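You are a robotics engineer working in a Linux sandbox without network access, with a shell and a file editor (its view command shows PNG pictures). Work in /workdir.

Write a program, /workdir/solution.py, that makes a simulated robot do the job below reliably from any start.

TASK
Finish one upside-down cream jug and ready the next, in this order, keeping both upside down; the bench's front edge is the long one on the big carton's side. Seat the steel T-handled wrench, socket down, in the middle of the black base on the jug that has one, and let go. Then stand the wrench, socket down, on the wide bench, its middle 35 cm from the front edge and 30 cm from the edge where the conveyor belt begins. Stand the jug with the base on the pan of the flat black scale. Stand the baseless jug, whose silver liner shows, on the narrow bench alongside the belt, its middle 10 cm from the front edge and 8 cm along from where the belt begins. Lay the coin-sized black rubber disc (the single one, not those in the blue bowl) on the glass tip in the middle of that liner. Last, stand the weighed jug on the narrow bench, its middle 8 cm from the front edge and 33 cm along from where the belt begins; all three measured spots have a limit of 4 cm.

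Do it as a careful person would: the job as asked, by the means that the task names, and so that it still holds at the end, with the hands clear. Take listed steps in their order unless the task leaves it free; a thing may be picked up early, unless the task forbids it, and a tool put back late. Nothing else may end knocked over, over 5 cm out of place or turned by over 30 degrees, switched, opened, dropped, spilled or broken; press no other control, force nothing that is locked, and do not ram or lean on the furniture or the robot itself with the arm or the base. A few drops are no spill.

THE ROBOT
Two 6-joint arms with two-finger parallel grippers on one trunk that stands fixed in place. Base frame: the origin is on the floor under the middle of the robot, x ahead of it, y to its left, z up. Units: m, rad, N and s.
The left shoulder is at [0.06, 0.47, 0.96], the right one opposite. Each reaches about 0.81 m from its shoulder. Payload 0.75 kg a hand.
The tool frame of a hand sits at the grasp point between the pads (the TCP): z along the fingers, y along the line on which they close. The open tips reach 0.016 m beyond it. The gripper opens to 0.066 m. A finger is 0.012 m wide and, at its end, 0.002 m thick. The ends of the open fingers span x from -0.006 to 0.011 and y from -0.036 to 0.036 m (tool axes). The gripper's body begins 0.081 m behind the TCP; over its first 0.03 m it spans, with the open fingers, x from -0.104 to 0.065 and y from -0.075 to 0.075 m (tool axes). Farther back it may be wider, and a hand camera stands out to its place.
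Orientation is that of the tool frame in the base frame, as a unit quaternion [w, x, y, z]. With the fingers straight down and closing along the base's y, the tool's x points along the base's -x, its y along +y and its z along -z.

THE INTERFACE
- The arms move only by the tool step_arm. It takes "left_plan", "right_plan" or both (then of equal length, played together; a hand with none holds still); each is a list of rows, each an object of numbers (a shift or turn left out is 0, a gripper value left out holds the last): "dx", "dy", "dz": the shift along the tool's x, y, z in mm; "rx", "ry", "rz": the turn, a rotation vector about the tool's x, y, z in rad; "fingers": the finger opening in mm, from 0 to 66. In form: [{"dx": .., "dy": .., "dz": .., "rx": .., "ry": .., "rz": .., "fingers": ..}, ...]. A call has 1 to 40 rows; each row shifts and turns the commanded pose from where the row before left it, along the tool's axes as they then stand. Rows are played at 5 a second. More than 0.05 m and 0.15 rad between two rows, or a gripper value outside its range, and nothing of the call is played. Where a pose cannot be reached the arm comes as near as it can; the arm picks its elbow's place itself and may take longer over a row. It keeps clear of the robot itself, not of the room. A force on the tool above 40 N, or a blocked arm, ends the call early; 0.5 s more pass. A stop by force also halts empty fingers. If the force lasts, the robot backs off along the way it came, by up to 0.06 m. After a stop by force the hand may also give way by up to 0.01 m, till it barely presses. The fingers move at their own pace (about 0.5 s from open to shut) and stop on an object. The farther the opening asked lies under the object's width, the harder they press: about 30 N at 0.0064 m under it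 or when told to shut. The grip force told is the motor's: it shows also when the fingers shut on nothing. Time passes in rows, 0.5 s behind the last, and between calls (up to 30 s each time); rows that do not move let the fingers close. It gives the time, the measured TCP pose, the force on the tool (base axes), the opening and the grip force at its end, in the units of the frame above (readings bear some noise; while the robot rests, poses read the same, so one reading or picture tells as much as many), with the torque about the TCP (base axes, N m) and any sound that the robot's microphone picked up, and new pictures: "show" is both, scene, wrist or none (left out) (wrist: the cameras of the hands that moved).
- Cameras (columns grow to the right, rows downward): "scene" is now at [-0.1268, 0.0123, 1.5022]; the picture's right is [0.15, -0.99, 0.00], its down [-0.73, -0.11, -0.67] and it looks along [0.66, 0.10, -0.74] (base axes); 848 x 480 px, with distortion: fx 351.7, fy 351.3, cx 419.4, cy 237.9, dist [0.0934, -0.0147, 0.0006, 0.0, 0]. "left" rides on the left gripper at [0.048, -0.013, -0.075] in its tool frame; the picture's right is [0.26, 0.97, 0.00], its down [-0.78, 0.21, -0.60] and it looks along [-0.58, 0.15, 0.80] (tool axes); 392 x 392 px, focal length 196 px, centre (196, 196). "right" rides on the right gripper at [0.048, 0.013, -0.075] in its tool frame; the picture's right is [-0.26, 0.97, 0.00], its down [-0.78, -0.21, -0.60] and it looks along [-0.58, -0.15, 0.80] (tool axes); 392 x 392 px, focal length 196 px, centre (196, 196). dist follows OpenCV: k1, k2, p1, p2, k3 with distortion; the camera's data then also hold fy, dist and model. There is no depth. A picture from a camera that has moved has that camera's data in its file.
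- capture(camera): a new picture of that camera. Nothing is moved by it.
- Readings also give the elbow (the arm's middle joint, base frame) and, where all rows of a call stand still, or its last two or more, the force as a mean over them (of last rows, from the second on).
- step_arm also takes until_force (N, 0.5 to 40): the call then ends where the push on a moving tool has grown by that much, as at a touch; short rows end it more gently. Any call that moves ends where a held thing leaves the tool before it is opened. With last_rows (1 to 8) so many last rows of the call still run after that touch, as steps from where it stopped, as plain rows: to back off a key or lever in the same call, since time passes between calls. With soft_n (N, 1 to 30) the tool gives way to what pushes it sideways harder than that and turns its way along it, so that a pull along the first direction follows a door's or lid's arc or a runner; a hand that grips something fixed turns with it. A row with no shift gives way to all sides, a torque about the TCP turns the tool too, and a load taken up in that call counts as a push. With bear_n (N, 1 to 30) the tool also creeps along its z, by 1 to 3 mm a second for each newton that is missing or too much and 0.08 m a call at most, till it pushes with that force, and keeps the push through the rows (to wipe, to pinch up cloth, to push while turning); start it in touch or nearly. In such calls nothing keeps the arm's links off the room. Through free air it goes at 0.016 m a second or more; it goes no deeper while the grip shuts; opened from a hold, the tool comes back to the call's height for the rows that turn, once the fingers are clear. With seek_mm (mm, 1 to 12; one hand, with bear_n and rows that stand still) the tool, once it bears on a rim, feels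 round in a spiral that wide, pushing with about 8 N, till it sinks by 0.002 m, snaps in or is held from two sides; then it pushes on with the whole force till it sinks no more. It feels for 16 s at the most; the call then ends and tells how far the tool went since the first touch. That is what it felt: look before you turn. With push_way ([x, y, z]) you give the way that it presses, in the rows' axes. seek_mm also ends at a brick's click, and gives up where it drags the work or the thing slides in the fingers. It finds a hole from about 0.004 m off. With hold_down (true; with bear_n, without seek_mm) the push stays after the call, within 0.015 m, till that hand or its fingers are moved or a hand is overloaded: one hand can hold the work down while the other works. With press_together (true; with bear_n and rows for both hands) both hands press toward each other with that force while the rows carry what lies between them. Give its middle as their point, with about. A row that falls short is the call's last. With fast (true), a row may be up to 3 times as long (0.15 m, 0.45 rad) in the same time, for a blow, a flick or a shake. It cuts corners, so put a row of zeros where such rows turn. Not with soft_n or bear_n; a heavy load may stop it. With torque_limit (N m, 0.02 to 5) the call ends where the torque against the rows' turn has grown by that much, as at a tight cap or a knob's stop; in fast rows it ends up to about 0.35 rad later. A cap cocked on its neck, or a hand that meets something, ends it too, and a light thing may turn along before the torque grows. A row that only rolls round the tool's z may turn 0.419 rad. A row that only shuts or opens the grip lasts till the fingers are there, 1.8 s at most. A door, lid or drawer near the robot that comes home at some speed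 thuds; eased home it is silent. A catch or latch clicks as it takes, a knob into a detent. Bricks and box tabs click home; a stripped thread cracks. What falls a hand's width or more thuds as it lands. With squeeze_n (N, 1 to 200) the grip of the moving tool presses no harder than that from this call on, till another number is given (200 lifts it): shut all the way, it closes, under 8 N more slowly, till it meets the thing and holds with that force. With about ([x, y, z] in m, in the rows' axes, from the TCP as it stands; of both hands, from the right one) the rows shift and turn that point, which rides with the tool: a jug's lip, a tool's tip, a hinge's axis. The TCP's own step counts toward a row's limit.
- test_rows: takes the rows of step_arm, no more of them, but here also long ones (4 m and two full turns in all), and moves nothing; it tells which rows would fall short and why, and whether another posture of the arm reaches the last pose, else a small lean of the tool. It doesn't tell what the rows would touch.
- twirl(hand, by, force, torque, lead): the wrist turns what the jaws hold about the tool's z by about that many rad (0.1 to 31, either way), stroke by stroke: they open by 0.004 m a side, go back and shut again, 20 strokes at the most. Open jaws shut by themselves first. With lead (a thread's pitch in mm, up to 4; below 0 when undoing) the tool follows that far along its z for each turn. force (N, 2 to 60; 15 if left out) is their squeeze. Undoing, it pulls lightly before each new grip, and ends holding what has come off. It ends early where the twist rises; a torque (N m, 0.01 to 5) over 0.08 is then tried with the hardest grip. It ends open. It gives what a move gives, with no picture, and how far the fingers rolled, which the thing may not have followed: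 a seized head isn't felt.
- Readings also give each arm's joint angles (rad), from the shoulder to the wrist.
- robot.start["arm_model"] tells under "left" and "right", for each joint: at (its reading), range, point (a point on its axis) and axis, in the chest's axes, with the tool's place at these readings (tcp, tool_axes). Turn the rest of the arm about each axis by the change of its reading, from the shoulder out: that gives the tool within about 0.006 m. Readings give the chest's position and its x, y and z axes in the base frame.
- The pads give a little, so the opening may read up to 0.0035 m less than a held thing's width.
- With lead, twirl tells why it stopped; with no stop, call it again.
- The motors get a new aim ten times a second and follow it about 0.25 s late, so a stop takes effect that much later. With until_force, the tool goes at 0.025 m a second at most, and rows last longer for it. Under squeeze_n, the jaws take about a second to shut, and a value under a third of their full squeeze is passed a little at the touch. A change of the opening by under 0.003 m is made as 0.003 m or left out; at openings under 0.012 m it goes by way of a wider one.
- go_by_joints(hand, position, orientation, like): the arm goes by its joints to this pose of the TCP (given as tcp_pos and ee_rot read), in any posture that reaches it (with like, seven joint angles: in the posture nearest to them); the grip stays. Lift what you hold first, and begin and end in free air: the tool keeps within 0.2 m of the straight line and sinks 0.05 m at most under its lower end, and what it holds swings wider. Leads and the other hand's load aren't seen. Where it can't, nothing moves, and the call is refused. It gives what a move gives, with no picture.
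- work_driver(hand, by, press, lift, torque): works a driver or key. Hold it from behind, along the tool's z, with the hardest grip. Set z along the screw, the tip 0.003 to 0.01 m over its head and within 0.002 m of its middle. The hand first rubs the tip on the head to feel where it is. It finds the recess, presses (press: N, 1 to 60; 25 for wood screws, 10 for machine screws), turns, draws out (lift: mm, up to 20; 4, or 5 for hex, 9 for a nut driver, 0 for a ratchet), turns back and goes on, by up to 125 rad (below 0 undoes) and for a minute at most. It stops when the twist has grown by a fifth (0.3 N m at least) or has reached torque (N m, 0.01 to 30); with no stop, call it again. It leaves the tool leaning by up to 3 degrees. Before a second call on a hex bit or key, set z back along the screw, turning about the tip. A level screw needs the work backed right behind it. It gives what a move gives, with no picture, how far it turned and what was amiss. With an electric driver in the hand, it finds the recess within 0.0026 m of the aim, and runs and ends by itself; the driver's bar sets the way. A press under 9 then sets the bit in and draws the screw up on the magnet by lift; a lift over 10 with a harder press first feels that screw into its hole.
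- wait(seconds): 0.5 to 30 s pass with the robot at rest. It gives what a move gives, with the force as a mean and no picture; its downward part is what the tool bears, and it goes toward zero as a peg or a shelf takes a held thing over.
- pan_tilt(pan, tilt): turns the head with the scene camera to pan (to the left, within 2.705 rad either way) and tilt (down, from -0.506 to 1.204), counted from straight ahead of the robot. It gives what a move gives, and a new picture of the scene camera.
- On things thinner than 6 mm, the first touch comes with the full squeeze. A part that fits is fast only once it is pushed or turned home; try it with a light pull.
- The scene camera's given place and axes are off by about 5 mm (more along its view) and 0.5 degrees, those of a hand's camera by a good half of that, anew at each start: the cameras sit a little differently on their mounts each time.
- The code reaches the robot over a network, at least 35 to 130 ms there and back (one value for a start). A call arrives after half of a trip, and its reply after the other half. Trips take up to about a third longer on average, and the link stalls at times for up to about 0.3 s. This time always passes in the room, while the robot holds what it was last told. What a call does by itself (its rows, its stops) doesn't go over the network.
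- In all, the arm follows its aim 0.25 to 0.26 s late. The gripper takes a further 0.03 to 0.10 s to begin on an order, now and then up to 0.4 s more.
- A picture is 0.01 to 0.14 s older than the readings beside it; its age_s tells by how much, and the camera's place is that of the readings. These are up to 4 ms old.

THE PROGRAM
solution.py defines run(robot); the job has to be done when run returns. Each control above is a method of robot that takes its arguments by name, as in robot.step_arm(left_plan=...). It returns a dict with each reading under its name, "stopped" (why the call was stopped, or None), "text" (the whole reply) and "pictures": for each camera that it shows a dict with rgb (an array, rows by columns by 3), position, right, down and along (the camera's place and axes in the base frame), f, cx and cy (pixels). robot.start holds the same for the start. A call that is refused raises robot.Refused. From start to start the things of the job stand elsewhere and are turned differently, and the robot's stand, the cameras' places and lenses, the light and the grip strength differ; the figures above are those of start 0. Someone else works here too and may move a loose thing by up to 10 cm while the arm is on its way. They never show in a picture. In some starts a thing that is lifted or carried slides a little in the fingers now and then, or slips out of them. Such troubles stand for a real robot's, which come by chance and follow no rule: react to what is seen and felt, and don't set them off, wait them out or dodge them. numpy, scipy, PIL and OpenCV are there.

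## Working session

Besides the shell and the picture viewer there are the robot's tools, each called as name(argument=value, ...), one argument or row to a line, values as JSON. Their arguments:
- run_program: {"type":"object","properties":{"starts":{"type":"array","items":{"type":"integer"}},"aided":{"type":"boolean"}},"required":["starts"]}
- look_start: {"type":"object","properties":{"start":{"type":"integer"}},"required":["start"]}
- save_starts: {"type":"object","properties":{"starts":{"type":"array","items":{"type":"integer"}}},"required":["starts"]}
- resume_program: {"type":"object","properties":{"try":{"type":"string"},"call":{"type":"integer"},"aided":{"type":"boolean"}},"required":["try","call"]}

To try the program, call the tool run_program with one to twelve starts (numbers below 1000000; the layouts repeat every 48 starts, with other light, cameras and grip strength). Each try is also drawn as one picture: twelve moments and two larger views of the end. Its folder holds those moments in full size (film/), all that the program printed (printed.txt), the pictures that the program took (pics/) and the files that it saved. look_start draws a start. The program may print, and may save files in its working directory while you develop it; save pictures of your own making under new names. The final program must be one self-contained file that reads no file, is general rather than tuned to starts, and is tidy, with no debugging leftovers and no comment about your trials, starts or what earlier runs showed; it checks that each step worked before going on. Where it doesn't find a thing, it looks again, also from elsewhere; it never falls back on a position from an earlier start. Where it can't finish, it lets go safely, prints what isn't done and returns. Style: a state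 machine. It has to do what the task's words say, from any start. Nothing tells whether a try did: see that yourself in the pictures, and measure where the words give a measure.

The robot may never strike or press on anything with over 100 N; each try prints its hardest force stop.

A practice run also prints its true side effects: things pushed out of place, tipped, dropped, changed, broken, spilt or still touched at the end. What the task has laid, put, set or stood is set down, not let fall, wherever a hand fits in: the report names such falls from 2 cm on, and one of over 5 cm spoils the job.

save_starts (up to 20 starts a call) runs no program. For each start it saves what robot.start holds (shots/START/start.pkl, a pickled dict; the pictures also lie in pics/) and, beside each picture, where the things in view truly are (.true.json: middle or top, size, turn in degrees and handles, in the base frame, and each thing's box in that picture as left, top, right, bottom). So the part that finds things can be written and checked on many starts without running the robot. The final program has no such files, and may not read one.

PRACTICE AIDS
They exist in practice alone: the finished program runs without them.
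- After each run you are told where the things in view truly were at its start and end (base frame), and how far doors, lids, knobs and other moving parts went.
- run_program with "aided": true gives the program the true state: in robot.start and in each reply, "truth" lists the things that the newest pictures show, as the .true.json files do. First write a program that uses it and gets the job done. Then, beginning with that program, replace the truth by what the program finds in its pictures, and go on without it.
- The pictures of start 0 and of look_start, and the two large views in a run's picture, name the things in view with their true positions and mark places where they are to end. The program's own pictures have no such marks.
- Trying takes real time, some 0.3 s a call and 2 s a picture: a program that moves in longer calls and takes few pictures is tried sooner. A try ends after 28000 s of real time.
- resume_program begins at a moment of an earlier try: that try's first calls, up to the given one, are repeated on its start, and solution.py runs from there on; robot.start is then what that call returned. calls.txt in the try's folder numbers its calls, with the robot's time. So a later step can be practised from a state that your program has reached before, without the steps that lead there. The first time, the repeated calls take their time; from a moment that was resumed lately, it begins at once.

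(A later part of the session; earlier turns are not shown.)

```bash
cd /workdir && awk '/lay_disc/{f=1} f' runs/035_start9/out.txt | grep -v ' S \|by_joints' | cut -c1-190 | head -120; cat dev/stub.py
```

```text
#159 lay_disc t=315.2 socket w [648. 358. 756.] y-84 t0 z0.72; based va [ 548. -152.  859.] y76 t0 z0.738; baseless [416. -31. 841.] y-12 t0 z0.72; rubber t [ 380. -210.  724.] y-90 t0 z0.72
  #159-159 is_seated False true [ -11.5 -184.2 -223. ] t0 dyaw -33.0 cpu 0.0
  #160-160 choose right z [0.08, 0.29, -0.96] p [ 383.4 -197.8  737.6] q [ 34.3  32.7 115.1  35.6  21.6 -72.9] dyaw -15 q [52.8 30.5 66.8  2.9 64.  -8.4] cpu 0.1
  #162 find H Disc 1.00/43 [ 383.7 -212.   724.3] yaw -0.2 tilt [-0.1 -1. ] d [ 7.9 -6.3 -0.5]
  #164 find H Disc 1.00/73 [ 382.2 -211.2  723. ] yaw -0.2 tilt [-0.3 -2. ] d [-1.5  0.8 -1.3]
  #166 find H Disc 1.00/82 [ 379.9 -210.4  723.1] yaw -0.2 tilt [-0.1  0.1] d [0.3 0.4 0. ]
  #171 find H Disc 1.00/92 [ 380.6 -210.2  722.8] yaw -0.2 tilt [-0.3  0.1] d [ 0.6  0.  -0.4]
  #165-171 straddle_disc [0.9 1.7 0.5] cpu 0.2
  #160-172 take w 22.6 off [-2.  -9.6  2.8] skew [-1.5  1.5  0.9] held-nominal [0.2 0.7 2. ] cpu 0.4
  #174 held H Disc 0.89/64 [ 378.  -210.8  752. ] yaw 0.5 tilt [-1.3 -0.4] d [-0.4 -0.4 -0.3]
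  #173-174 check_load w 22.6 rubber t [ 378. -211.  752.] y-89 t0 z0.748 cpu 0.1
  #176 held H Disc 0.86/62 [ 362.7  -98.6 1105.2] yaw -15.8 tilt [ 6.3 -5.6] d [ 0.  -0.1 -0.2]
  #176-176 check_load w 22.6 rubber t [ 366. -101. 1103.] y-106 t8 z1.096 cpu 0.0
  #176 find H BaselessJug 0.83/103 [381.2 -11.9 724.8] yaw -12.9 tilt [1.9 1. ] d [-5.9  6.6  1.9]
  #175-176 compare est [-25.1 -73.9 159.6] [ 5.9 -5.2 -0.1] true [-25.5 -75.2 156. ] t8 dyaw 41.0 cpu 1.2
  #178 held H Disc 0.85/61 [387.4 -24.9 989.2] yaw -15.3 tilt [-0.1 -0.2] d [-0. -0. -0.]
  #178-178 check_load w 22.6 rubber t [390. -28. 988.] y-107 t2 z0.983 cpu 0.0
  #178 find H BaselessJug 0.97/155 [388.  -25.2 724.8] yaw -13.0 tilt [-0.4  0.1] d [0.3 1.8 2.2]
  #177-178 compare est [-1.  -1.4 41.4] [-0.  -0.2 -0. ] true [-1.5 -2.2 41. ] t2 dyaw 40.0 cpu 0.2
  #181 held H Disc 0.84/61 [387.6 -25.  960.1] yaw -14.8 tilt [-5.5  1. ] d [-0.9 -1.   0.1]
  #181-181 check_load w 22.6 rubber t [391. -27. 957.] y-107 t3 z0.952 cpu 0.6
  #181 find H BaselessJug 0.81/89 [388.8 -25.  724.7] yaw -13.0 tilt [-0.5 -0.1] d [ 0.1  0.5 -0.1]
  #180-181 compare est [-0.9 -2.  12.4] [-5.6 -0.5  0.4] true [-0.5 -1.2 10. ] t3 dyaw 40.0 cpu 0.7
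  #183 held H Disc 0.88/64 [388.  -23.3 963.4] yaw -15.1 tilt [-0.1 -0. ] d [0. 0. 0.]
  #183-183 check_load w 22.6 rubber t [391. -25. 960.] y-107 t4 z0.954 cpu 0.0
  #183 find H BaselessJug 0.79/89 [389.5 -25.5 725.5] yaw -13.0 tilt [-0.4 -0.1] d [ 0.8 -0.7  0.8]
  #182-183 compare est [-1.3  0.4 14.9] [-0.1 -0.   0.1] true [-0.5  0.8 13. ] t4 dyaw 40.0 cpu 0.1
  #183-189 inch [ 1.3 -0.4 -0. ] lead [ -0.6 -12.3  -0.2  -1.3   2.4   2.1] cpu 0.0
  #190 held H Disc 0.84/61 [389.8 -24.  965. ] yaw -15.3 tilt [ 0.3 -0.3] d [0. 0. 0.]
  #190-190 check_load w 22.6 rubber t [393. -25. 961.] y-107 t5 z0.956 cpu 0.0
  #190 find H BaselessJug 0.85/94 [388.6 -26.  725.3] yaw -13.0 tilt [-0.5  0.2] d [ 0.1 -0.  -0.2]
  #189-190 compare est [ 0.4 -0.2 16.7] [ 0.4 -0.2 -0. ] true [ 1.5  0.8 14. ] t5 dyaw 40.0 cpu 0.1
  #190-215 inch [ -0.4   0.2 -14.7] lead [-0.9 28.3  9.5 -3.6 -2.3  5.1] cpu 0.1
  #216 held H Disc 0.81/46 [390.6 -20.6 953.7] yaw -14.6 tilt [-22.1   6.7] d [2.  2.5 3.5]
  #216-216 check_load w 22.3 rubber t [393. -23. 953.] y-105 t24 z0.943 cpu 0.5
Trouble while laying the disc on the glass tip: the disc sits askew in the fingers.
#216 let_go t=388.5 
  #219 held H Disc 0.64/36 [ 383.6 -208.4  766.4] yaw 0.0 tilt [-33.1   4.9] d [0.7 1.9 2.2]
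  #218-219 check_load w 22.3 rubber t [ 383. -204.  769.] y-89 t23 z0.759 cpu 0.6
  #221 held H Disc 0.59/35 [ 381.1 -207.7  745.5] yaw 1.4 tilt [-26.9  -1.4] d [-1.5  1.9  2.1]
  #220-221 check_load w 22.3 rubber t [ 382. -203.  748.] y-89 t23 z0.738 cpu 0.6
  #222-227 touch_down True lag [-3.4 -1.2  1.9] F [-9.7, -8.2, 18.9] cpu 0.0
#234 lay_disc t=421.7 socket w [648. 358. 756.] y-84 t0 z0.72; based va [ 548. -152.  859.] y76 t0 z0.738; baseless [416. -31. 841.] y-12 t0 z0.72; rubber t [ 380. -208.  724.] y-89 t0 z0.72
  #234-234 is_seated False true [ -11.5 -182.2 -223. ] t0 dyaw -32.0 cpu 0.0
  #236-236 choose right z [0.08, 0.29, -0.96] p [ 383.2 -195.8  737.6] q [ 34.3  32.7 115.5  38.4  20.8 -75.3] dyaw -15 q [52.8 29.9 68.2  2.9 62.4 -8.1] cpu 0.1
  #238 find H Disc 1.00/43 [ 382.4 -211.9  723.7] yaw -0.3 tilt [-0.5 -0.3] d [ 3.9 -6.6 -1.6]
  #240 find H Disc 1.00/73 [ 381.8 -210.4  722.7] yaw -0.3 tilt [-1.2 -1.4] d [-0.6  1.6 -1. ]
  #242 find H Disc 1.00/82 [ 379.8 -208.2  723.2] yaw -0.3 tilt [-0.2 -0.5] d [-0.2  0.6  0.2]
  #247 find H Disc 1.00/92 [ 380.2 -208.   723. ] yaw -0.3 tilt [-0.5  0.5] d [ 0.9  0.  -0.2]
  #241-247 straddle_disc [-0.1  1.5  0.6] cpu 0.1
  #236-248 take w 22.9 off [-2.1 -9.2  3. ] skew [-1.7  1.1  0.6] held-nominal [ 0.1 -0.3  1.7] cpu 0.3
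  #250 held H Disc 0.88/65 [ 377.8 -207.2  753. ] yaw -0.2 tilt [-0.5 -0.8] d [-0.4 -0.3  0.1]
  #249-250 check_load w 22.9 rubber t [ 378. -207.  753.] y-90 t0 z0.749 cpu 0.1
  #252 held H Disc 0.89/65 [ 360.4  -97.  1106.1] yaw -15.4 tilt [ 7. -5.] d [ 0. -0. -0.]
  #252-252 check_load w 22.9 rubber t [ 363. -100. 1104.] y-106 t8 z1.097 cpu 0.0
  #252 find H BaselessJug 0.85/104 [383.4 -10.5 725.5] yaw -11.3 tilt [1.9 0.4] d [-6.   7.5  2.3]
  #251-252 compare est [-25.8 -73.5 160.2] [ 6.2 -3.9 -0.8] true [-28.5 -74.2 157. ] t8 dyaw 41.0 cpu 0.2
  #254 held H Disc 0.89/65 [386.3 -22.7 988.3] yaw -14.4 tilt [ 0.  -0.1] d [-0. -0. -0.]
  #254-254 check_load w 22.9 rubber t [389. -25. 986.] y-106 t1 z0.982 cpu 0.0
  #254 find H BaselessJug 0.94/150 [386.7 -24.1 725.1] yaw -11.3 tilt [-0.2  0.3] d [1.7 0.9 2.2]
  #253-254 compare est [-1.7  0.5 40.1] [ 0.  -0.1 -0.1] true [-2.5  0.8 39. ] t1 dyaw 41.0 cpu 0.2
  #257 held H Disc 0.85/61 [387.7 -24.4 960.5] yaw -14.4 tilt [-0.7  0.1] d [-0.2 -0.3  0.2]
  #257-257 check_load w 22.9 rubber t [391. -27. 958.] y-106 t1 z0.954 cpu 0.0
  #257 find H BaselessJug 0.81/89 [387.2 -24.2 724.8] yaw -11.3 tilt [-0.3  0.2] d [ 0.   0.3 -0.4]
  #256-257 compare est [-0.4 -1.6 12.8] [-0.7 -0.  -0.1] true [-0.5 -1.2 11. ] t1 dyaw 41.0 cpu 0.1
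  #257-276 inch [ 0.4  1.6 -0. ] lead [ 2.8 13.1 -1.1 -1.8 -1.1  5.6] cpu 0.1
  #277 held H Disc 0.82/59 [388.1 -23.2 958.4] yaw -14.2 tilt [-0.5 -0.1] d [-0. -0. -0.]
  #277-277 check_load w 22.9 rubber t [391. -26. 956.] y-105 t1 z0.952 cpu 0.0
  #277 find H BaselessJug 0.80/81 [387.6 -24.4 724.8] yaw -11.3 tilt [-0.4  0.2] d [0.3 0.2 0. ]
  #276-277 compare est [-0.3 -0.5 10.6] [-0.5 -0.2  0.1] true [-0.5 -0.2  9. ] t1 dyaw 42.0 cpu 0.1
  #277-287 inch [ 0.3  0.5 -8.6] lead [-1.7 29.7 -0.1 -2.3  1.5  1.6] cpu 0.0
  #288 held H Disc 0.59/40 [388.7 -19.9 950.5] yaw -14.0 tilt [-17.2   0.8] d [ 0.2  2.8 -0. ]
  #288-288 check_load w 22.6 rubber t [391. -24. 952.] y-107 t22 z0.941 cpu 0.5
Trouble while laying the disc on the glass tip: the disc sits askew in the fingers.
#288 let_go t=495.9 
  #292 held H Disc 0.61/41 [ 382.1 -204.5  764.6] yaw -0.2 tilt [-8.5 -6.4] d [ 0.6  4.8 -0.2]
  #291-292 check_load w 22.6 rubber t [ 381. -206.  769.] y-92 t20 z0.758 cpu 0.6
  #294 held H Disc 0.81/54 [ 381.7 -212.1  744.6] yaw 0.5 tilt [-8.1 -5.7] d [-0.1 -2.9  1.3]
  #293-294 check_load w 22.6 rubber t [ 381. -210.  749.] y-91 t9 z0.742 cpu 0.6
  #295-300 touch_down True lag [-4.  -2.6  1.7] F [-13.0, -13.4, 21.7] cpu 0.0
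#307 lay_disc t=530.5 socket w [648. 358. 756.] y-84 t0 z0.72; based va [ 548. -152.  859.] y76 t0 z0.738; baseless [416. -31. 841.] y-12 t0 z0.72; rubber t [ 383. -207.  724.] y-90 t0 z0.72
  #307-307 is_seated False true [  -8.5 -181.2 -223. ] t0 dyaw -33.0 cpu 0.0
  #309-309 choose right z [0.43, -0.0, -0.9] p [ 385.8 -197.9  737.9] q [ 49.9  33.5 117.9 -66.7  23.9 111.6] dyaw 45 q [55.6 24.3 79.6 -7.4 48.4 14.3] cpu 0.1
  #311 find H Disc 1.00/43 [ 369.4 -195.   719.7] yaw -0.4 tilt [0.6 1.7] d [-11.2   8.4  -5.2]
  #313 find H Disc 1.00/72 [ 372.8 -198.   718.2] yaw -0.4 tilt [0.9 1.9] d [ 3.4 -3.  -1.4]
  #315 find H Disc 1.00/82 [ 375.6 -199.8  720.3] yaw -0.4 tilt [0.4 0.3] d [ 0.4 -0.6  1. ]
  #320 find H Disc 1.00/92 [ 375.7 -201.1  720.7] yaw -0.4 tilt [0.1 0.4] d [-0.2 -1.   0.2]
  #314-320 straddle_disc [-1.2  1.3  1. ] cpu 0.1
  #309-321 take w 23.8 off [-9.7 -3.3  0.7] skew [ 0.6 -0.  -0.6] held-nominal [-1.5  0.1  1.6] cpu 0.3
  #323 held H Disc 0.97/73 [ 373.9 -202.   751.1] yaw -0.9 tilt [-0.5 -0.1] d [-0.5 -0.2 -0.9]
  #322-323 check_load w 23.8 rubber t [ 380. -208.  754.] y-92 t1 z0.749 cpu 0.0
  #325 held H Disc 0.87/66 [ 338.7  -84.7 1103.3] yaw 45.1 tilt [-0.2 -0.1] d [-0. -0. -0.]
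  #325-325 check_load w 23.8 rubber t [ 341.  -88. 1103.] y-46 t3 z1.098 cpu 0.0
  #325 find H BaselessJug 0.88/98 [399.4 -16.4 727. ] yaw -19.5 tilt [ 0.6 -2.2] d [6.8 1.4 6.2]
  #324-325 compare est [-46.4 -63.9 156. ] [0.8 2.2 7. ] true [-50.5 -62.2 156. ] t3 dyaw 11.0 cpu 0.2
  #327 held H Disc 0.88/67 [384.7 -21.8 990.1] yaw 38.5 tilt [-0.4  0.1] d [-0. -0. -0.]
  #327-327 check_load w 23.8 rubber t [388. -26. 989.] y-53 t2 z0.985 cpu 0.0
  #327 find H BaselessJug 0.93/148 [385.  -20.2 724.9] yaw -19.4 tilt [0.4 0.4] d [ 2.1 -1.   0.6]
  #326-327 compare est [-1.9  0.1 42.1] [-0.2  0.3  0.4] true [-3.5 -0.2 42. ] t2 dyaw 4.0 cpu 0.2
  #330 held H Disc 0.84/68 [384.7 -22.7 960.7] yaw 38.5 tilt [-1.1  2.7] d [-1.2 -1.1 -0.4]
  #330-330 check_load w 23.7 rubber t [388. -27. 960.] y-61 t4 z0.955 cpu 0.0
  #330 find H BaselessJug 0.88/95 [384.8 -21.3 724.7] yaw -19.4 tilt [-0.1  0.5] d [ 0.5  0.8 -0.2]
  #329-330 compare est [-2.4 -1.7 12.9] [0.8 2.8 0.4] true [-3.5 -1.2 13. ] t4 dyaw -4.0 cpu 0.1
  #332 held H Disc 0.88/72 [386.2 -20.9 964.4] yaw 38.9 tilt [0.2 0.7] d [-0.6 -0.3  0.6]
  #332-332 check_load w 23.6 rubber t [390. -24. 963.] y-61 t1 z0.959 cpu 0.0
  #332 find H BaselessJug 0.81/91 [384.8 -21.5 725. ] yaw -19.4 tilt [0.  0.5] d [-0.1 -0.6  0.3]
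  #331-332 compare est [-0.7  0.8 16.4] [0.6 0.4 0.8] true [-1.5  1.8 16. ] t1 dyaw -4.0 cpu 0.1
  #332-335 inch [ 0.7 -0.8 -0. ] lead [  1.7 -13.4  -2.8   1.5   4.3   2.5] cpu 0.0
  #336 held H Disc 0.86/71 [386.6 -21.9 964.8] yaw 38.9 tilt [0.3 0.6] d [0. 0. 0.]
  #336-336 check_load w 23.7 rubber t [391. -25. 963.] y-61 t1 z0.959 cpu 0.0
  #336 find H BaselessJug 0.82/92 [384.5 -21.5 724.9] yaw -19.4 tilt [0.  0.6] d [ 0.2  0.1 -0.1]
  #335-336 compare est [-0.5 -0.4 16.9] [0.6 0.3 0.7] true [-0.5  0.8 16. ] t1 dyaw -4.0 cpu 0.1
  #336-355 inch [  0.5   0.4 -14.9] lead [-0.1 15.7 -1.5 -2.3 -2.5  0.5] cpu 0.1
  #356 held H Disc 0.67/57 [389.9 -19.9 947.4] yaw 39.2 tilt [-1.3  1.6] d [ 2.7  1.7 -2.2]
  #356-356 check_load w 23.7 rubber t [391. -25. 948.] y-61 t2 z0.944 cpu 0.5
  #356 find H BaselessJug 0.76/62 [384.9 -20.9 724.5] yaw -19.4 tilt [-0.   0.9] d [ 1.6  0.7 -0.4]
  #355-356 compare est [ 1.2  1.  -0.1] [0.  2.1 1. ] true [-0.5  0.8  1. ] t2 dyaw -4.0 cpu 0.6
#360 lay_disc t=607.1 socket w [648. 358. 756.] y-84 t0 z0.72; based va [ 548. -152.  859.] y76 t0 z0.738; baseless [416. -31. 841.] y-12 t0 z0.72; rubber t [391. -26. 948.] y-61 t0 z0.944
  #361 find H BaselessJug 0.77/133 [383.7 -19.8 724.1] yaw -19.4 tilt [0.3 0.6] d [-2.4 -0.1 -0.4]
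  #361 rest H Disc 1.00/74 [386.1 -21.  947.4] yaw 39.2 tilt [ 0.8 -0.8] d [-0.3 -0.1  0.3]
import sys, os, time, traceback
sys.path.insert(0,'/workdir/dev')
import importlib, job, rec, draw
import numpy as np, cv2
from job import *
def instrument(R):
    np.set_printoptions(linewidth=200,suppress=True,precision=1)
    os.makedirs('ov',exist_ok=True)
    NAMES={'BasedJug':'based vacuum jug','BaselessJug':'baseless vacuum jug','WrenchedJug':'based vacuum jug','Wrench':'socket wrench','Disc':'rubber tip guard'}
    depth=[0]; cnt=[0]; STATE=[""]
    def log(tag,view,shape,seen,near):
        n=type(shape).__name__; hand=view.rgb.shape[1]<500
        print(f'  #{R.n} {tag} {"H" if hand else "S"} {n}', 'NONE near' if not seen else f'{seen.share:.2f}/{seen.count}',(seen.pose if seen else near).p*1000,'' if not seen else f'yaw {np.degrees(seen.pose.yaw()):.1f} tilt {np.degrees(seen.pose.tilt()[:2])} d {(seen.pose.put(shape.top*UP)-near.put(shape.top*UP))*1000}')
        if hand and n!='Fingers':
            R.note('see',n=R.n,how=tag,shape=n,cam=tuple(view.pose),free=np.packbits(view.free),near=tuple(near),seen=seen and (tuple(seen.pose),seen.share,seen.count),state=STATE[0])
        if n!='Bench' or not seen:
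            cnt[0]+=1; cv2.imwrite(f'ov/{R.n:03d}_{cnt[0]:03d}_{n}.jpg',draw.overlay(view,[(shape,seen.pose if seen else near)],2))
    f0,fit0=job.find,job.fit
    def find(view,shape,near,*a,**k):
        depth[0]+=1; s=f0(view,shape,near,*a,**k); depth[0]-=1; log('find',view,shape,s,near); return s
    def fit(view,shape,pose,*a,**k):
        s=fit0(view,shape,pose,*a,**k)
        if not depth[0] and len(k.get('reaches',()))!=8: log('fit',view,shape,s,pose)
        return s
    fh0=job.find_held
    def find_held(view,shape,tool,last):
        depth[0]+=1; s=fh0(view,shape,tool,last); depth[0]-=1; log('held',view,shape,s,last); return s
    fr0=job.find_resting
    def find_resting(view,shape,seat):
        depth[0]+=1; s=fr0(view,shape,seat); depth[0]-=1; log('rest',view,shape,s,seat); return s
    job.find,job.fit,job.find_held,job.find_resting=find,fit,find_held,find_resting
    def axis(t): return upright(t['centre'],np.radians(t['yaw'])).put(np.array([-.025,0,-.121]))
    def true_miss(name,under):
        try:
            a=rec.thing(R.truth,NAMES[type(SHAPES[name]).__name__]); b=rec.thing(R.truth,NAMES[type(SHAPES[under]).__name__])
            d=np.array(a['centre'])-axis(b); d[2]=a['centre'][2]-a['size'][2]/2-b['foot_top_z'][0]-SHAPES[under].SEAT
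            return f"true {d*1000} t{a['tilt']} dyaw {wrap(a['yaw']-b['yaw']-45,90)}"
        except Exception as e: return 'true ?'

    def truth(only=None):
        out=[]
        for t in R.truth or []:
            if t['name'] in (NAMES.values() if only is None else [NAMES[type(SHAPES[only]).__name__]]) and 'centre' in t and t['centre'][0]<.8: out.append(f"{t['name'][:8]} {np.array(t['centre'])*1000} y{t['yaw']:.0f} t{t['tilt']} z{t['foot_top_z'][0]}")
        return '; '.join(out)
    def trace(cls,name,show=None):
        f=getattr(cls,name)
        def g(self,*a,**k):
            t=time.process_time(); n=R.n
            if show is None: STATE[0]=name; print(f'#{R.n} {name} t={R.last.get("clock")}',truth() if name in Job.STEPS else '')
            r=f(self,*a,**k)
            if show: print(f'  #{n}-{R.n} {name}',show(self,a,r),f'cpu {time.process_time()-t:.1f}')
            return r
        setattr(cls,name,g)
    for s in list(Job.STEPS)+['let_go']: trace(Job,s)
    def choice(s,a,r):
        if not r: return None
        arm,h,g=r; T=s.things[a[0]]@h.tool
        return f'{arm.hand} z {T.R[:,2].round(2).tolist()} p {T.p*1000} q {np.degrees(arm.solve(T))} dyaw {np.degrees(wrap(g.yaw()-s.things[a[0]].yaw())):.0f} q {np.degrees(arm.solve(g@h.tool))}'
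    trace(Cell,'choose',choice)
    trace(Job,'compare',lambda s,a,r:f'est {r[0].R@r[1].p*1000} {np.degrees(turn_of(r[1].R))} '+true_miss(a[0].load.name,JUG_OF[a[0].load.name]))
    trace(Job,'is_seated',lambda s,a,r:f'{r} '+true_miss(a[0],JUG_OF[a[0]]))
    trace(Arm,'inch',lambda s,a,r:f'{a[0]*1000} lead {(s.friction(s.joints())[0]-s.lag())*1000}')
    trace(Cell,'straddle_disc',lambda s,a,r:f'{(r@a[1].tool).local(a[0].tool().p)*1000}')
    ff0=job.find_fingers
    def find_fingers(p,*a):
        depth[0]+=1; s=ff0(p,*a); depth[0]-=1; print(f'  #{R.n} fingers {len(p)} {s.share:.2f} {s.pose.p*1000}'); return s
    job.find_fingers=find_fingers
    call0=Arm.call
    def call(s,n,**k):
        try: return call0(s,n,**k)
        except Trouble as t: print(f'  #{R.n} STOP stretch {s.stretch(s.joints()):.3f}',str(t)[:150]); raise
    Arm.call=call
    trace(Cell,'take',lambda s,a,r:f'w {a[0].width()*1000:.1f} off {a[0].offset*1000} skew {np.degrees(turn_of(a[0].skew))} held-nominal {(a[2].tool@a[0].load.pose).put(a[2].tool.p)*1000-a[2].tool.p*1000}')
    trace(Cell,'check_load',lambda s,a,r:f'w {a[0].width()*1000:.1f} '+truth(a[0].load.name))
    trace(Arm,'touch_down',lambda s,a,r:f'{r} lag {(s.read_pose().p-s.aim.p)*1000} F {s.read("wrist_force")}')
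    trace(Arm,'by_joints',lambda s,a,r:f'{np.degrees(a[0])} {np.degrees(s.joints())} t {R.last["clock"]}')
    trace(Cell,'calibrate',lambda s,a,r:a[0].mount.p*1000)
def run(robot):
    sys.stdout=open('out.txt','w',buffering=1)
    import shutil; shutil.copy('/workdir/dev/job.py','job.py')
    R=rec.Rec(robot); instrument(R)
    try: job.run(R)
    except Exception: traceback.print_exc(file=sys.stdout)
    print('calls',R.n,'clock',R.last.get('clock'))
    sys.stdout=sys.__stdout__
    print(''.join(l for l in open('out.txt') if l[0] not in ' #')[-700:])
```

```bash
cd /workdir && for r in runs/032* runs/034* runs/035*; do echo "== $r"; awk '/^#.*stand_wrench/{f=1} /^#.*weigh_jug/{f=0} f' $r/out.txt | grep 'choose\|take\|check_load\|held H\|STOP\|touch_down' | sed 's/ cpu.*//; s/socket w//; s/held-nominal/hn/' | awk '/STOP/{n++; next} /held H/{h=$5; next} /check_load/{print "   ", $1, h, $3,$4,$5,$6,$7,$8,$9,$10,$11, "stops", n+0; next} {print}' | cut -c1-150 | head -9; done
```

```text
== runs/032_start0
  #55-55 choose left z [0.38, -0.85, -0.36] p [ 480.2 -102.7 1029.3] q [49.5 38.9 61.5 53.5 19.1 35.1] dyaw 60 q [  7.3  53.4  87.6   2.8 -29.8  91.3]
  #55-69 take w 8.1 off [ 0.5 14.   7.7] skew [ 0.5 -0.1  0.3] hn [-0.6 -0.2  0.2]
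    #71-72 0.64/122 w 8.1 [ 430. -122. 1032.] y-145 t2 z0.991 stops 0
    #75-76 0.71/129 w 8.1 [699. 332. 811.] y-87 t2 z0.772  stops 0
    #77-78 0.72/127 w 8.1 [704. 332. 790.] y-84 t1 z0.751  stops 0
  #79-89 touch_down True lag [ -6.3   0.4 -14.1] F [-10.8, -0.1, 7.2]
== runs/032_start10
  #68-68 choose left z [0.51, -0.78, -0.36] p [ 280.5 -201.4 1029.1] q [ 77.   38.7  62.  -58.6  21.9 -25.8] dyaw 15 q [ 13.8  44.6 111.5 -36.1 -48.4 
  #68-77 take w 5.3 off [11.3 -7.  -0.7] skew [-0.3 -0.6 -1.4] hn [-0.1  1.4  0.5]
    #79-80 0.74/82 w 5.3 [ 328. -175. 1025.] y-147 t4 z0.981 stops 0
    #173-174 0.84/92 w 5.1 [604. 305. 796.] y-150 t2 z0.756  stops 86
    #175-176 0.83/90 w 5.1 [606. 301. 779.] y-150 t2 z0.739  stops 86
  #177-184 touch_down True lag [-6.2  0.9 -7. ] F [-11.2, 1.6, 9.6]
== runs/032_start15
  #63-63 choose left z [0.46, -0.7, -0.54] p [ 440.7  -46.3 1028.7] q [52.5 25.3 78.1 10.1 19.7 78.3] dyaw 60 q [  3.6  45.8  95.4  18.3 -19.2  76.5]
  #63-72 take w 7.4 off [-24.2  -3.3   5.7] skew [-1.   2.2 -3.4] hn [1.6 1.  0.3]
    #73-74 0.69/143 w 7.4 [ 379. -70. 1027.] y-145 t3 z0.987 stops 0
    #77-78 0.42/119 w 7.4 [661. 406. 785.] y-63 t18 z0.715  stops 0
    #79-80 0.54/148 w 7.4 [663. 410. 766.] y-62 t18 z0.696  stops 0
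  #81-85 touch_down True lag [-5.   3.2 -6.2] F [-13.6, 1.2, 10.6]
  #93-93 choose left z [0.28, -0.39, -0.88] p [679.8 427.7 782.9] q [ -4.4  58.6  53.1  32.5  56.9 -78.3] dyaw 45 q [  5.8  48.7  73.4   6.9  27.5 -13
  #93-102 take w 7.5 off [-32.   -6.2   0.5] skew [ 1.4 -1.7 -4.7] hn [ 0.1 -0.2 -0.8]
    #104-105 0.59/132 w 7.4 [651. 422. 786.] y-51 t11 z0.73  stops 0
== runs/032_start2
  #66-66 choose left z [0.38, -0.85, -0.36] p [ 475.6  -81.8 1029.2] q [48.2 34.8 68.9 63.7 18.8 23.9] dyaw 60 q [  3.8  52.3  90.4  -4.5 -31.6  96. ]
  #66-79 take w 10.0 off [-12.6 -19.4  -2.5] skew [ 3.5  1.5 -5.6] hn [ 0.5  0.3 -0.1]
    #81-82 0.58/119 w 10.0 [ 431. -126. 1015.] y-144 t8 z0.963 stops 0
    #87-88 0.68/152 w 10.0 [686. 359. 805.] y-87 t1 z0.768  stops 0
    #89-90 0.68/152 w 10.0 [684. 357. 788.] y-88 t1 z0.75  stops 0
  #91-100 touch_down True lag [ -7.1   0.4 -12.5] F [-16.2, 0.4, 8.2]
== runs/032_start4
  #82-82 choose left z [0.49, -0.74, -0.45] p [ 423.   -99.6 1028.9] q [57.8 30.9 72.1 -4.7 14.  95.2] dyaw 45 q [  5.3  46.4  99.5 -11.4 -29.2  97.1]
  #82-91 take w 6.6 off [14.7  9.5  3. ] skew [ 0.3 -2.4  4.7] hn [1.2 0.9 0.6]
    #93-94 0.66/107 w 6.6 [ 381. -119. 1028.] y-146 t2 z0.989 stops 0
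    #97-98 0.60/99 w 6.6 [647. 333. 797.] y-108 t3 z0.756  stops 0
    #99-100 0.57/91 w 6.6 [652. 336. 779.] y-108 t3 z0.738  stops 0
  #101-108 touch_down True lag [ -5.9   1.8 -10.7] F [-13.5, 1.6, 8.7]
== runs/032_start5
  #51-51 choose left z [0.48, -0.75, -0.45] p [ 298.  -150.4 1029. ] q [ 73.2  29.6  74.2 -45.8  19.7 -38.6] dyaw 30 q [ 12.4  43.  108.4 -23.2 -35.8 
  #51-60 take w 8.3 off [ 3.7 18.6 -1.7] skew [-2.5  1.7  3.2] hn [-1.3  0.2 -0.3]
    #62-63 0.70/96 w 8.3 [ 329. -120. 1029.] y-146 t2 z0.99 stops 0
    #66-67 0.38/56 w 7.0 [622. 314. 780.] y176 t31 z0.691  stops 0
    #68-69 0.37/50 w 7.0 [628. 313. 768.] y176 t29 z0.681  stops 0
  #70-74 touch_down True lag [-3.1 -2.2  0.1] F [-11.4, 1.2, 12.8]
  #82-82 choose left z [0.34, 0.02, -0.94] p [641.8 322.1 782.4] q [15.8 48.7 70.3 -7.2 39.7 26.5] dyaw 0 q [12.8 44.8 78.2 -6.  35.5 23. ]
  #82-94 take w 7.0 off [-31.2   3.5  -4.8] skew [-3.3  0.3  3.5] hn [ 0.3  0.1 -0.4]
    #95-96 0.57/110 w 7.0 [609. 315. 784.] y-177 t0 z0.748  stops 0
== runs/034_start1
  #115-115 choose left z [0.64, -0.68, -0.36] p [ 344.1 -106.2 1029.3] q [ 70.4  26.   83.8 -82.2  22.   -2.6] dyaw 30 q [ 10.3  47.8 102.3  -9.8 -39.
  #115-124 take w 10.6 off [ 2.8 12.1  2.1] skew [-1.2  1.2  2.9] hn [0.6 0.2 0.1]
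    #125-126 0.69/114 w 10.6 [ 381. -74. 1029.] y-152 t6 z0.986 stops 0
    #130-131 0.58/108 w 10.6 [660. 403. 802.] y-121 t7 z0.76  stops 0
    #132-133 0.61/118 w 10.6 [655. 406. 786.] y-104 t1 z0.748  stops 0
  #134-143 touch_down True lag [-4.7  0.6 -8.7] F [-11.4, 2.9, 10.0]
== runs/034_start10
  #55-55 choose left z [0.48, -0.8, -0.36] p [ 280.2 -200.1 1029.1] q [ 76.3  37.9  63.4 -56.7  19.3 -28.4] dyaw 15 q [ 12.7  44.7 111.1 -40.  -49.  -
  #55-65 take w 7.4 off [ 6.  -1.4  1.3] skew [-0.2 -0.5 -1.3] hn [-0.1  0.4  0.2]
    #67-68 0.74/99 w 7.4 [ 329. -176. 1029.] y-147 t2 z0.988 stops 0
    #71-72 0.75/113 w 7.4 [602. 305. 807.] y-136 t1 z0.768  stops 0
    #73-74 0.73/111 w 7.4 [603. 304. 790.] y-146 t4 z0.747  stops 0
  #75-85 touch_down True lag [-4.9 -0.4 -6.5] F [-10.5, 1.1, 10.5]
== runs/034_start12
  #55-55 choose left z [0.52, -0.77, -0.36] p [ 481.  -143.2 1029.3] q [55.4 46.5 47.7  1.8 17.1 88.1] dyaw 45 q [  9.4  56.2  80.9  -3.2 -25.9  92.4]
  #55-69 take w 8.3 off [ 1.4  5.5 -4.9] skew [ 2.5 -0.9  3.6] hn [-0.1 -1.  -0.3]
    #71-72 0.54/104 w 8.3 [ 430. -171. 1014.] y-146 t4 z0.971 stops 0
    #81-82 0.74/140 w 8.3 [707. 297. 791.] y-102 t3 z0.751  stops 4
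    #83-84 0.73/138 w 8.3 [704. 299. 776.] y-105 t1 z0.738  stops 4
  #85-91 touch_down True lag [ -7.5   0.6 -14.6] F [-17.6, 2.2, 8.8]
== runs/034_start6
  #73-73 choose left z [0.51, -0.78, -0.36] p [ 333.4 -210.  1029.1] q [ 71.8  44.6  51.3 -41.5  21.  -45. ] dyaw 30 q [ 20.   49.3  98.3 -11.1 -36.7 
  #73-89 take w 5.4 off [ -9.6 -10.3  -0.6] skew [ 0.4 -0.2 -0.5] hn [-1.1 -2.2 -0.6]
    #91-92 0.65/88 w 5.4 [ 376. -173. 1022.] y-148 t5 z0.976 stops 0
    #95-96 0.74/102 w 5.4 [636. 290. 795.] y-111 t1 z0.757  stops 0
    #97-98 0.76/104 w 5.4 [636. 291. 776.] y-110 t2 z0.738  stops 0
  #99-104 touch_down True lag [ -5.4   2.4 -12.3] F [-12.5, 5.3, 8.2]
== runs/035_start13
  #57-57 choose left z [0.51, -0.78, -0.36] p [ 289.9 -205.4 1029.3] q [ 76.1  40.2  59.2 -55.1  21.9 -29.8] dyaw 30 q [ 20.5  45.4 108.9  -8.8 -43.3 
  #57-66 take w 5.8 off [ 8.7  1.4 -7.4] skew [-1.2 -1.5 -3.7] hn [-0.7  0.4 -0. ]
    #68-69 0.66/76 w 5.8 [ 329. -175. 1030.] y-146 t2 z0.99 stops 0
    #72-73 0.73/84 w 5.8 [609. 299. 796.] y-113 t2 z0.756  stops 0
    #74-75 0.74/84 w 5.8 [610. 297. 780.] y-113 t2 z0.741  stops 0
  #76-83 touch_down True lag [-6.   2.3 -8.3] F [-14.0, 6.3, 11.0]
== runs/035_start18
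  #120-120 choose left z [0.54, -0.76, -0.36] p [ 289.3 -152.1 1029.1] q [ 75.6  29.6  77.8 -75.8  20.4  -7. ] dyaw 15 q [  6.7  44.2 112.7 -40.9 -50.
  #120-129 take w 7.0 off [-2.   1.8  0.1] skew [-0.5  1.2  2.9] hn [0.2 0.7 0.8]
    #131-132 0.67/84 w 7.0 [ 329. -127. 1031.] y-145 t2 z0.991 stops 0
    #135-136 0.81/108 w 7.0 [594. 347. 792.] y-125 t2 z0.755  stops 0
    #137-138 0.79/107 w 7.0 [594. 348. 775.] y-135 t1 z0.737  stops 0
  #139-145 touch_down True lag [-5.7  0.5 -7. ] F [-11.4, 1.4, 9.4]
== runs/035_start26
  #72-72 choose left z [0.58, -0.67, -0.45] p [ 336.2 -100.9 1028.9] q [ 69.9  24.4  82.8 -59.7  21.7 -26.2] dyaw 30 q [  9.1  44.8 103.6 -16.8 -32.2 
  #72-81 take w 7.2 off [-8.3 -8.5  3.8] skew [ 0.  -1.2 -2.4] hn [-0.6  0.5  0.9]
    #82-83 0.42/81 w 7.2 [ 376. -92. 1021.] y-177 t19 z0.951 stops 0
    #86-87 0.42/69 w 7.2 [661. 383. 790.] y-148 t16 z0.725  stops 0
    #88-89 0.59/103 w 7.2 [662. 385. 770.] y-147 t16 z0.705  stops 0
  #90-95 touch_down True lag [-6.   0.4 -9.9] F [-12.4, 2.6, 8.7]
== runs/035_start3
  #53-53 choose left z [0.51, -0.73, -0.45] p [ 478.   -91.8 1029. ] q [52.7 36.4 62.5  6.8 18.2 82.5] dyaw 60 q [  9.6  50.9  88.4  31.9 -25.   67.2]
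  #53-62 take w 7.3 off [ 4.5  5.8 -0.2] skew [ 3.  -0.6  1.2] hn [ 0.3 -0.   0. ]
    #64-65 0.62/117 w 7.3 [ 431. -122. 1031.] y-146 t3 z0.989 stops 0
    #68-69 0.70/129 w 7.3 [695. 345. 803.] y-89 t2 z0.764  stops 0
    #70-71 0.74/137 w 7.3 [698. 346. 785.] y-88 t2 z0.747  stops 0
  #72-81 touch_down True lag [ -7.   -0.1 -12.2] F [-14.0, 1.1, 9.5]
== runs/035_start7
  #50-50 choose left z [0.53, -0.77, -0.36] p [ 329.6 -206.4 1029.1] q [ 72.6  43.7  52.8 -47.1  22.3 -38.7] dyaw 30 q [ 19.7  48.6 100.   -8.5 -37.6 
  #50-63 take w 6.5 off [ 6.1 -7.6  0.9] skew [-0.6 -0.2 -0.4] hn [ 1.6 -2.9 -1. ]
    #65-66 0.64/87 w 6.5 [ 383. -173. 1033.] y-150 t11 z0.981 stops 0
    #86-87 0.38/64 w 6.1 [650. 269. 794.] y-164 t13 z0.733  stops 14
    #88-89 0.39/69 w 6.1 [654. 271. 777.] y-164 t12 z0.717  stops 14
  #90-94 touch_down True lag [ -5.5   3.2 -10.6] F [-11.7, 5.9, 9.5]
  #105-105 choose left z [0.47, 0.09, -0.88] p [617.5 275.2 782.8] q [ 24.4  46.4  77.  -27.1  35.3  53.4] dyaw -30 q [15.4 48.2 73.4  5.2 30.1 -8.7]
  #105-114 take w 7.1 off [ 5.6 -3.   2.6] skew [-0.2  0.1 -0.6] hn [-0.  -0.3  1.6]
    #116-117 0.58/107 w 7.1 [619. 274. 786.] y-170 t0 z0.75  stops 14
== runs/035_start9
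  #65-65 choose left z [0.5, -0.74, -0.45] p [ 428.5  -84.3 1028.9] q [56.5 28.9 75.5 -2.3 12.6 92.5] dyaw 60 q [  9.3  46.  100.5  23.5 -31.   75.7]
  #65-74 take w 7.2 off [-13.4 -18.1  -5.2] skew [ 0.7  2.3 -4.3] hn [-0.5  1.3  0.3]
    #76-77 0.71/116 w 7.2 [ 379. -124. 1033.] y-147 t1 z0.995 stops 0
    #80-81 0.71/115 w 7.2 [644. 361. 790.] y-82 t3 z0.751  stops 0
    #82-83 0.66/107 w 7.2 [647. 360. 769.] y-85 t2 z0.729  stops 0
  #84-88 touch_down True lag [ -7.4   2.1 -10.5] F [-14.3, 2.6, 7.4]
```

```bash
cd /workdir && awk '/^class Wrench\(/,/^class Disc/' src/p1_shapes.py; awk '/^class Fingers/,0' src/p1_shapes.py | head -60
```

```text
class Wrench(Shape):
    """Socket down, with its rod along x."""

    top = 0.06
    symmetry = np.pi
    leanings = [0.07, 0.16, 0.27]    # beside its seat
    OUTER, INNER, RIM_HEIGHT = 0.035, 0.0323, 0.0604
    ROD_HEIGHT, ROD_HALF, ROD_RADIUS, TAPE_RADIUS = 0.0663, 0.11, 0.0048, 0.0061

    def round_outline(self, eye):
        count, z = self.dense(40, eye), np.linspace(0.006, 0.05, self.dense(8, eye))
        return np.vstack([circle(self.OUTER + self.flare(eye), self.RIM_HEIGHT, count, BRIGHT),
                          circle(self.INNER - self.flare(eye), self.RIM_HEIGHT, count, DARK),
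                          flanks(z, np.full(len(z), self.OUTER), eye, ANY), circle(self.OUTER, 0.0, count, ANY)])

    def rod(self, count):
        return np.linspace(-1, 1, count)[:, None] * (self.ROD_HALF - 0.004) * AHEAD + self.ROD_HEIGHT * UP

    def turning_outline(self, eye):
        rod = self.rod(self.dense(36, eye))
        radius = np.where(np.abs(rod[:, :1]) < 0.024, self.TAPE_RADIUS, self.ROD_RADIUS)
        return tube(rod, radius, radius, eye, ANY)

    def hulls(self, eye):
        rod = self.rod(23)[:, None] + np.roll(circle(self.ROD_RADIUS, 0.0, 8, ANY)[:, :3], 1, 1)
        return [self.round_outline(eye)[:, :3], rod.reshape(-1, 3)]

    def gap(self, points):
        on_rod = np.clip(points[..., :1], -self.ROD_HALF, self.ROD_HALF) * AHEAD + self.ROD_HEIGHT * UP
        return np.minimum(cylinder_gap(points, self.OUTER, 0.0, self.top), length(points - on_rod) - self.ROD_RADIUS)

    def skin(self):
        return np.vstack([self.rod(11)] + [circle(self.OUTER, z, 12, ANY)[:, :3] for z in (0.0, self.top)])


class WrenchedJug(BasedJug):
    """With the wrench on it, at a pose in the jug's frame."""

    def __init__(self, pose):
        self.wrench, self.pose = Wrench(), pose

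    def on_top(self, rows):
        return rows_of(self.pose.put(rows[:, :3]), rows[:, 3:6] @ self.pose.R.T, rows[:, 6:9] @ self.pose.R.T, rows[:, 9:])

    def round_outline(self, eye):
        return np.vstack([super().round_outline(eye), self.on_top(self.wrench.round_outline(self.pose.local(eye)))])

    def turning_outline(self, eye):
        return np.vstack([super().turning_outline(eye), self.on_top(self.wrench.turning_outline(self.pose.local(eye)))])

    def gap(self, points):
        return np.minimum(super().gap(points), self.wrench.gap(self.pose.local(points)))

    def has_colour(self, view, pose):
        return True


class Disc(Shape):
class Fingers(Shape):
    """In the tool's frame. The y of a point on a finger is counted from its pad."""

    EDGES = np.array([[[0.0, -0.2, 18.1], [-20.7, 5.5, -37.5]],
                      [[7.9, 0.8, 17.9], [12.2, 10.4, -3.5]],
                      [[5.8, 0.2, 15.6], [2.2, 0.1, 15.4]]]) / 1000
    BLADE = np.array([[8, -0.5, 16], [0, -0.5, 16], [8, 2.5, 16], [0, 2.5, 16], [15.5, 17, -18], [13, 2, -18],
                      [-25, 6, -48], [-25, 30, -48], [15, 25, -40], [15, 4, -40]]) / 1000
    KNUCKLE = np.array([[x, y, z] for x, z in ((-22, -50), (-22, -70), (20, -32), (27, -42), (27, -70))
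                        for y in (4, 60)]) / 1000

    def __init__(self, opening):
        self.opening = opening

    def both(self, points):
        return [(points + self.opening / 2 * LEFT) * [1, side, 1] for side in (1, -1)]

    def turning_outline(self, eye):
        return np.vstack([segment(*edge, out, count, DARK) for edges, side in zip(self.both(self.EDGES), (1, -1))
                          for edge, out, count in zip(edges, (-side * LEFT, side * LEFT + UP, UP), (30, 16, 6))])

    def hulls(self, eye):
        return self.both(self.BLADE) + self.both(self.KNUCKLE)
```

```bash
cd /workdir && grep -h 'STOP' runs/*/out.txt | sed 's/.*stopped: //; s/[0-9.]\+/N/g' | sort | uniq -c | sort -rn | head; grep -l 'slipped\|left the' runs/*/out.txt; ls runs | wc -l; ls runs | tr '\n' ' '; cat runs/035_start26/printed.txt | tail -20; ls runs/035_start26
```

```text
    173 stopped in row N (left hand): the force on the tool passed its limit at N N (the readings are from after the stop); the com
      6 stopped in row N (right hand): the held thing left the tool; the commanded pose is now the measured one
      5 stopped in row N (right hand): the force on the tool passed its limit at N N (the readings are from after the stop); the c
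      4 stopped in row N (left hand): the force on the tool passed its limit at N N (the readings are from after the stop); the co
      2   #N STOP stretch N go_by_joints was refused: it found no way there; nothing moved
      1 stopped in row N (right hand): the force on the tool passed its limit at N N (the readings are from after the stop); the 
      1 stopped in row N (right hand): the arm was blocked; the commanded pose is now the measured one
      1 stopped in row N (left hand): the held thing left the tool; the commanded pose is now the measured one
      1 stopped (left hand): the force on the tool passed its limit at N N (the readings are from after the stop); the commanded po
runs/017_start1/out.txt
runs/019_start1/out.txt
runs/028_start12/out.txt
runs/028_start2/out.txt
71
003_start1 004_start0 005_start4 005_start7 006_start1 006_start2 006_start5 007_start4 008_start4 009_start4 010_start4 011_start4 012_start0 012_start1 012_start10 012_start11 012_start12 012_start2 012_start3 012_start5 012_start6 012_start7 012_start8 012_start9 013_start4 014_start4 015_start4 016_start4 017_start1 017_start4 018_start1 019_start0 019_start1 019_start2 019_start4 020_start2 021_start4 022_start4 023_start4 024_start12 024_start2 024_start4 025_start4 026_start12 026_start2 026_start4 026_start6 027_start4 028_start12 028_start2 028_start6 029_start6 030_start6 031_start6 032_start0 032_start10 032_start15 032_start2 032_start4 032_start5 033_start0 034_start1 034_start10 034_start12 034_start6 035_start13 035_start18 035_start26 035_start3 035_start7 035_start9 The job is done.
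calls 238 clock 427.1

calls.txt
film
film.png
job.py
log.pkl
out.txt
ov
pics
printed.txt
solution.py
```

```bash
cd /workdir && for r in runs/032* runs/034* runs/035*; do echo "== $r"; grep 'held H\|check_load\|choose' $r/out.txt | sed 's/ cpu.*//' | awk '/choose/{printf "\n  %s %s:", $3, $1; next} /held H/{next} /check_load/{for(i=1;i<=NF;i++) if($i ~ /^t[0-9]+$/) t=$i; if (t!=last || 1) printf " %s", t; last=t}' | cut -c1-110; echo; done; grep -h 'grip_force\|grip force' runs/035_start26/calls.txt | head -3
```

```text
== runs/032_start0

  right #11-11: t0 t2 t1 t0 t1 t0
  left #55-55: t2 t2 t1
  right #98-98: t1 t1 t1
  right #126-126: t1 t1 t1
  left #157-157: t2 t3 t1
  right #190-190: t1 t4 t0 t1 t1 t10
  right #243-243:
  right #274-274:
  right #295-295:
  right #317-317: t1 t0 t0

== runs/032_start10

  right #11-11: t0 t1 t1 t2 t1
  left #68-68: t4 t2 t2
  right #200-200: t1 t1 t1
  left #230-230: t1 t2 t1
  right #258-258:
  right #267-267:
  right #284-284: t4 t11 t3 t9 t9 t3 t19 t18 t18
  right #365-365: t1 t9 t1 t3 t2
  right #407-407: t1 t1 t1

== runs/032_start15

  right #11-11: t2 t2 t1 t1 t0
  left #63-63: t3 t18 t18
  left #93-93: t11 t3 t4
  right #122-122: t1 t1 t1
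  left #154-154: t8 t2 t3
  right #187-187: t0 t9 t1 t1 t12
  right #225-225: t2 t0 t1

== runs/032_start2

  right #17-17: t0 t3 t1 t2 t2
  left #66-66: t8 t1 t1
  right #111-111: t2 t1 t0
  left #141-141: t4 t3 t1
  right #170-170: t3 t4 t3
  right #201-201: t1 t7 t2 t2 t2 t2 t3 t3 t22
  right #271-271: t3 t0 t1

== runs/032_start4

  right #11-11: t0 t2 t1 t2 t1
  left #82-82: t2 t3 t3
  right #119-119: t4 t1 t1
  left #151-151: t2 t8 t3
  right #183-183: t2 t3 t2 t1 t1 t14
  right #226-226: t2 t0 t0

== runs/032_start5

  right #11-11: t1 t6 t1 t1 t2
  left #51-51: t2 t31 t29
  left #82-82: t0 t1 t4
  right #119-119: t0 t1 t1
  left #151-151: t5 t5 t5
  right #183-183: t3 t10 t2 t4 t3
  right #239-239: t0 t1 t0

== runs/034_start1

  right #17-17: t0 t2 t2 t2 t2 t2 t2 t7 t5 t2 t2 t2
  left #115-115: t6 t7 t1
  right #152-152: t1 t2 t2
  left #184-184: t3 t3 t4
  right #215-215: t1 t2 t1 t1 t1 t5
  right #255-255: t1 t0 t1

== runs/034_start10

  right #11-11: t0 t4 t1 t1 t1
  left #55-55: t2 t1 t4
  right #98-98: t2 t1 t0
  left #130-130: t2 t2 t1
  right #162-162: t4 t2 t2
  right #195-195: t2 t10 t3 t11 t14
  right #242-242: t1 t1 t1

== runs/034_start12

  right #12-12: t2 t1 t2 t2 t3 t2
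  left #55-55: t4 t3 t1
  right #104-104: t2 t2 t0
  left #134-134: t4 t3 t2
  right #164-164: t2 t3 t1 t0 t22
  right #208-208:
  right #227-227: t0 t1 t1

== runs/034_start6

  right #14-14: t0 t1 t1 t2 t2 t1 t1
  left #73-73: t5 t1 t2
  right #117-117: t2 t1 t1
  right #146-146: t4 t1 t0
  right #179-179: t4 t10 t2 t2 t4
  right #221-221: t1 t1 t1

== runs/035_start13

  right #11-11: t0 t3 t2 t2 t2
  left #57-57: t2 t2 t2
  right #96-96: t3 t1 t2
  left #126-126: t4 t1 t1
  right #158-158: t2 t16 t1 t1 t23
  right #197-197: t1 t1 t1

== runs/035_start18

  right #11-11: t0 t5 t3 t2 t3 t3 t3 t4 t5 t3 t3 t2
  left #120-120: t2 t2 t1
  right #158-158: t1 t2 t1
  left #190-190: t3 t3 t3
  right #221-221: t4 t10 t3 t3 t3 t3 t3
  right #298-298: t1 t1 t0

== runs/035_start26

  right #11-11: t0 t3 t1 t1 t1 t1 t1
  left #72-72: t19 t16 t16
  right #104-104: t2 t1 t1
  left #135-135: t3 t5 t4
  right #167-167: t1 t12 t2 t1 t2
  right #205-205: t1 t1 t0

== runs/035_start3

  right #11-11: t0 t0 t2 t2 t2
  left #53-53: t3 t2 t2
  right #94-94: t1 t2 t1
  left #123-123: t3 t1 t0
  right #153-153:
  right #162-162: t0 t3 t2 t2 t2 t2 t1
  right #213-213: t1 t2 t2

== runs/035_start7

  right #11-11: t0 t1 t1 t1
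  left #50-50: t11 t13 t12
  left #105-105: t0 t1 t1
  right #138-138: t1 t2 t2
  left #169-169: t2 t3 t2
  right #201-201: t2 t9 t2 t2 t1
  right #240-240: t0 t0 t0

== runs/035_start9

  right #11-11: t0 t2 t1 t1 t1
  left #65-65: t1 t3 t2
  right #99-99: t3 t2 t2
  left #130-130: t2 t1 t0
  right #160-160: t0 t8 t2 t3 t4 t5 t24 t23 t23
  right #236-236: t0 t8 t1 t1 t1 t22 t20 t9
  right #309-309: t1 t3 t2 t4 t1 t1 t2
  right #363-363: t1 t0 t1
```

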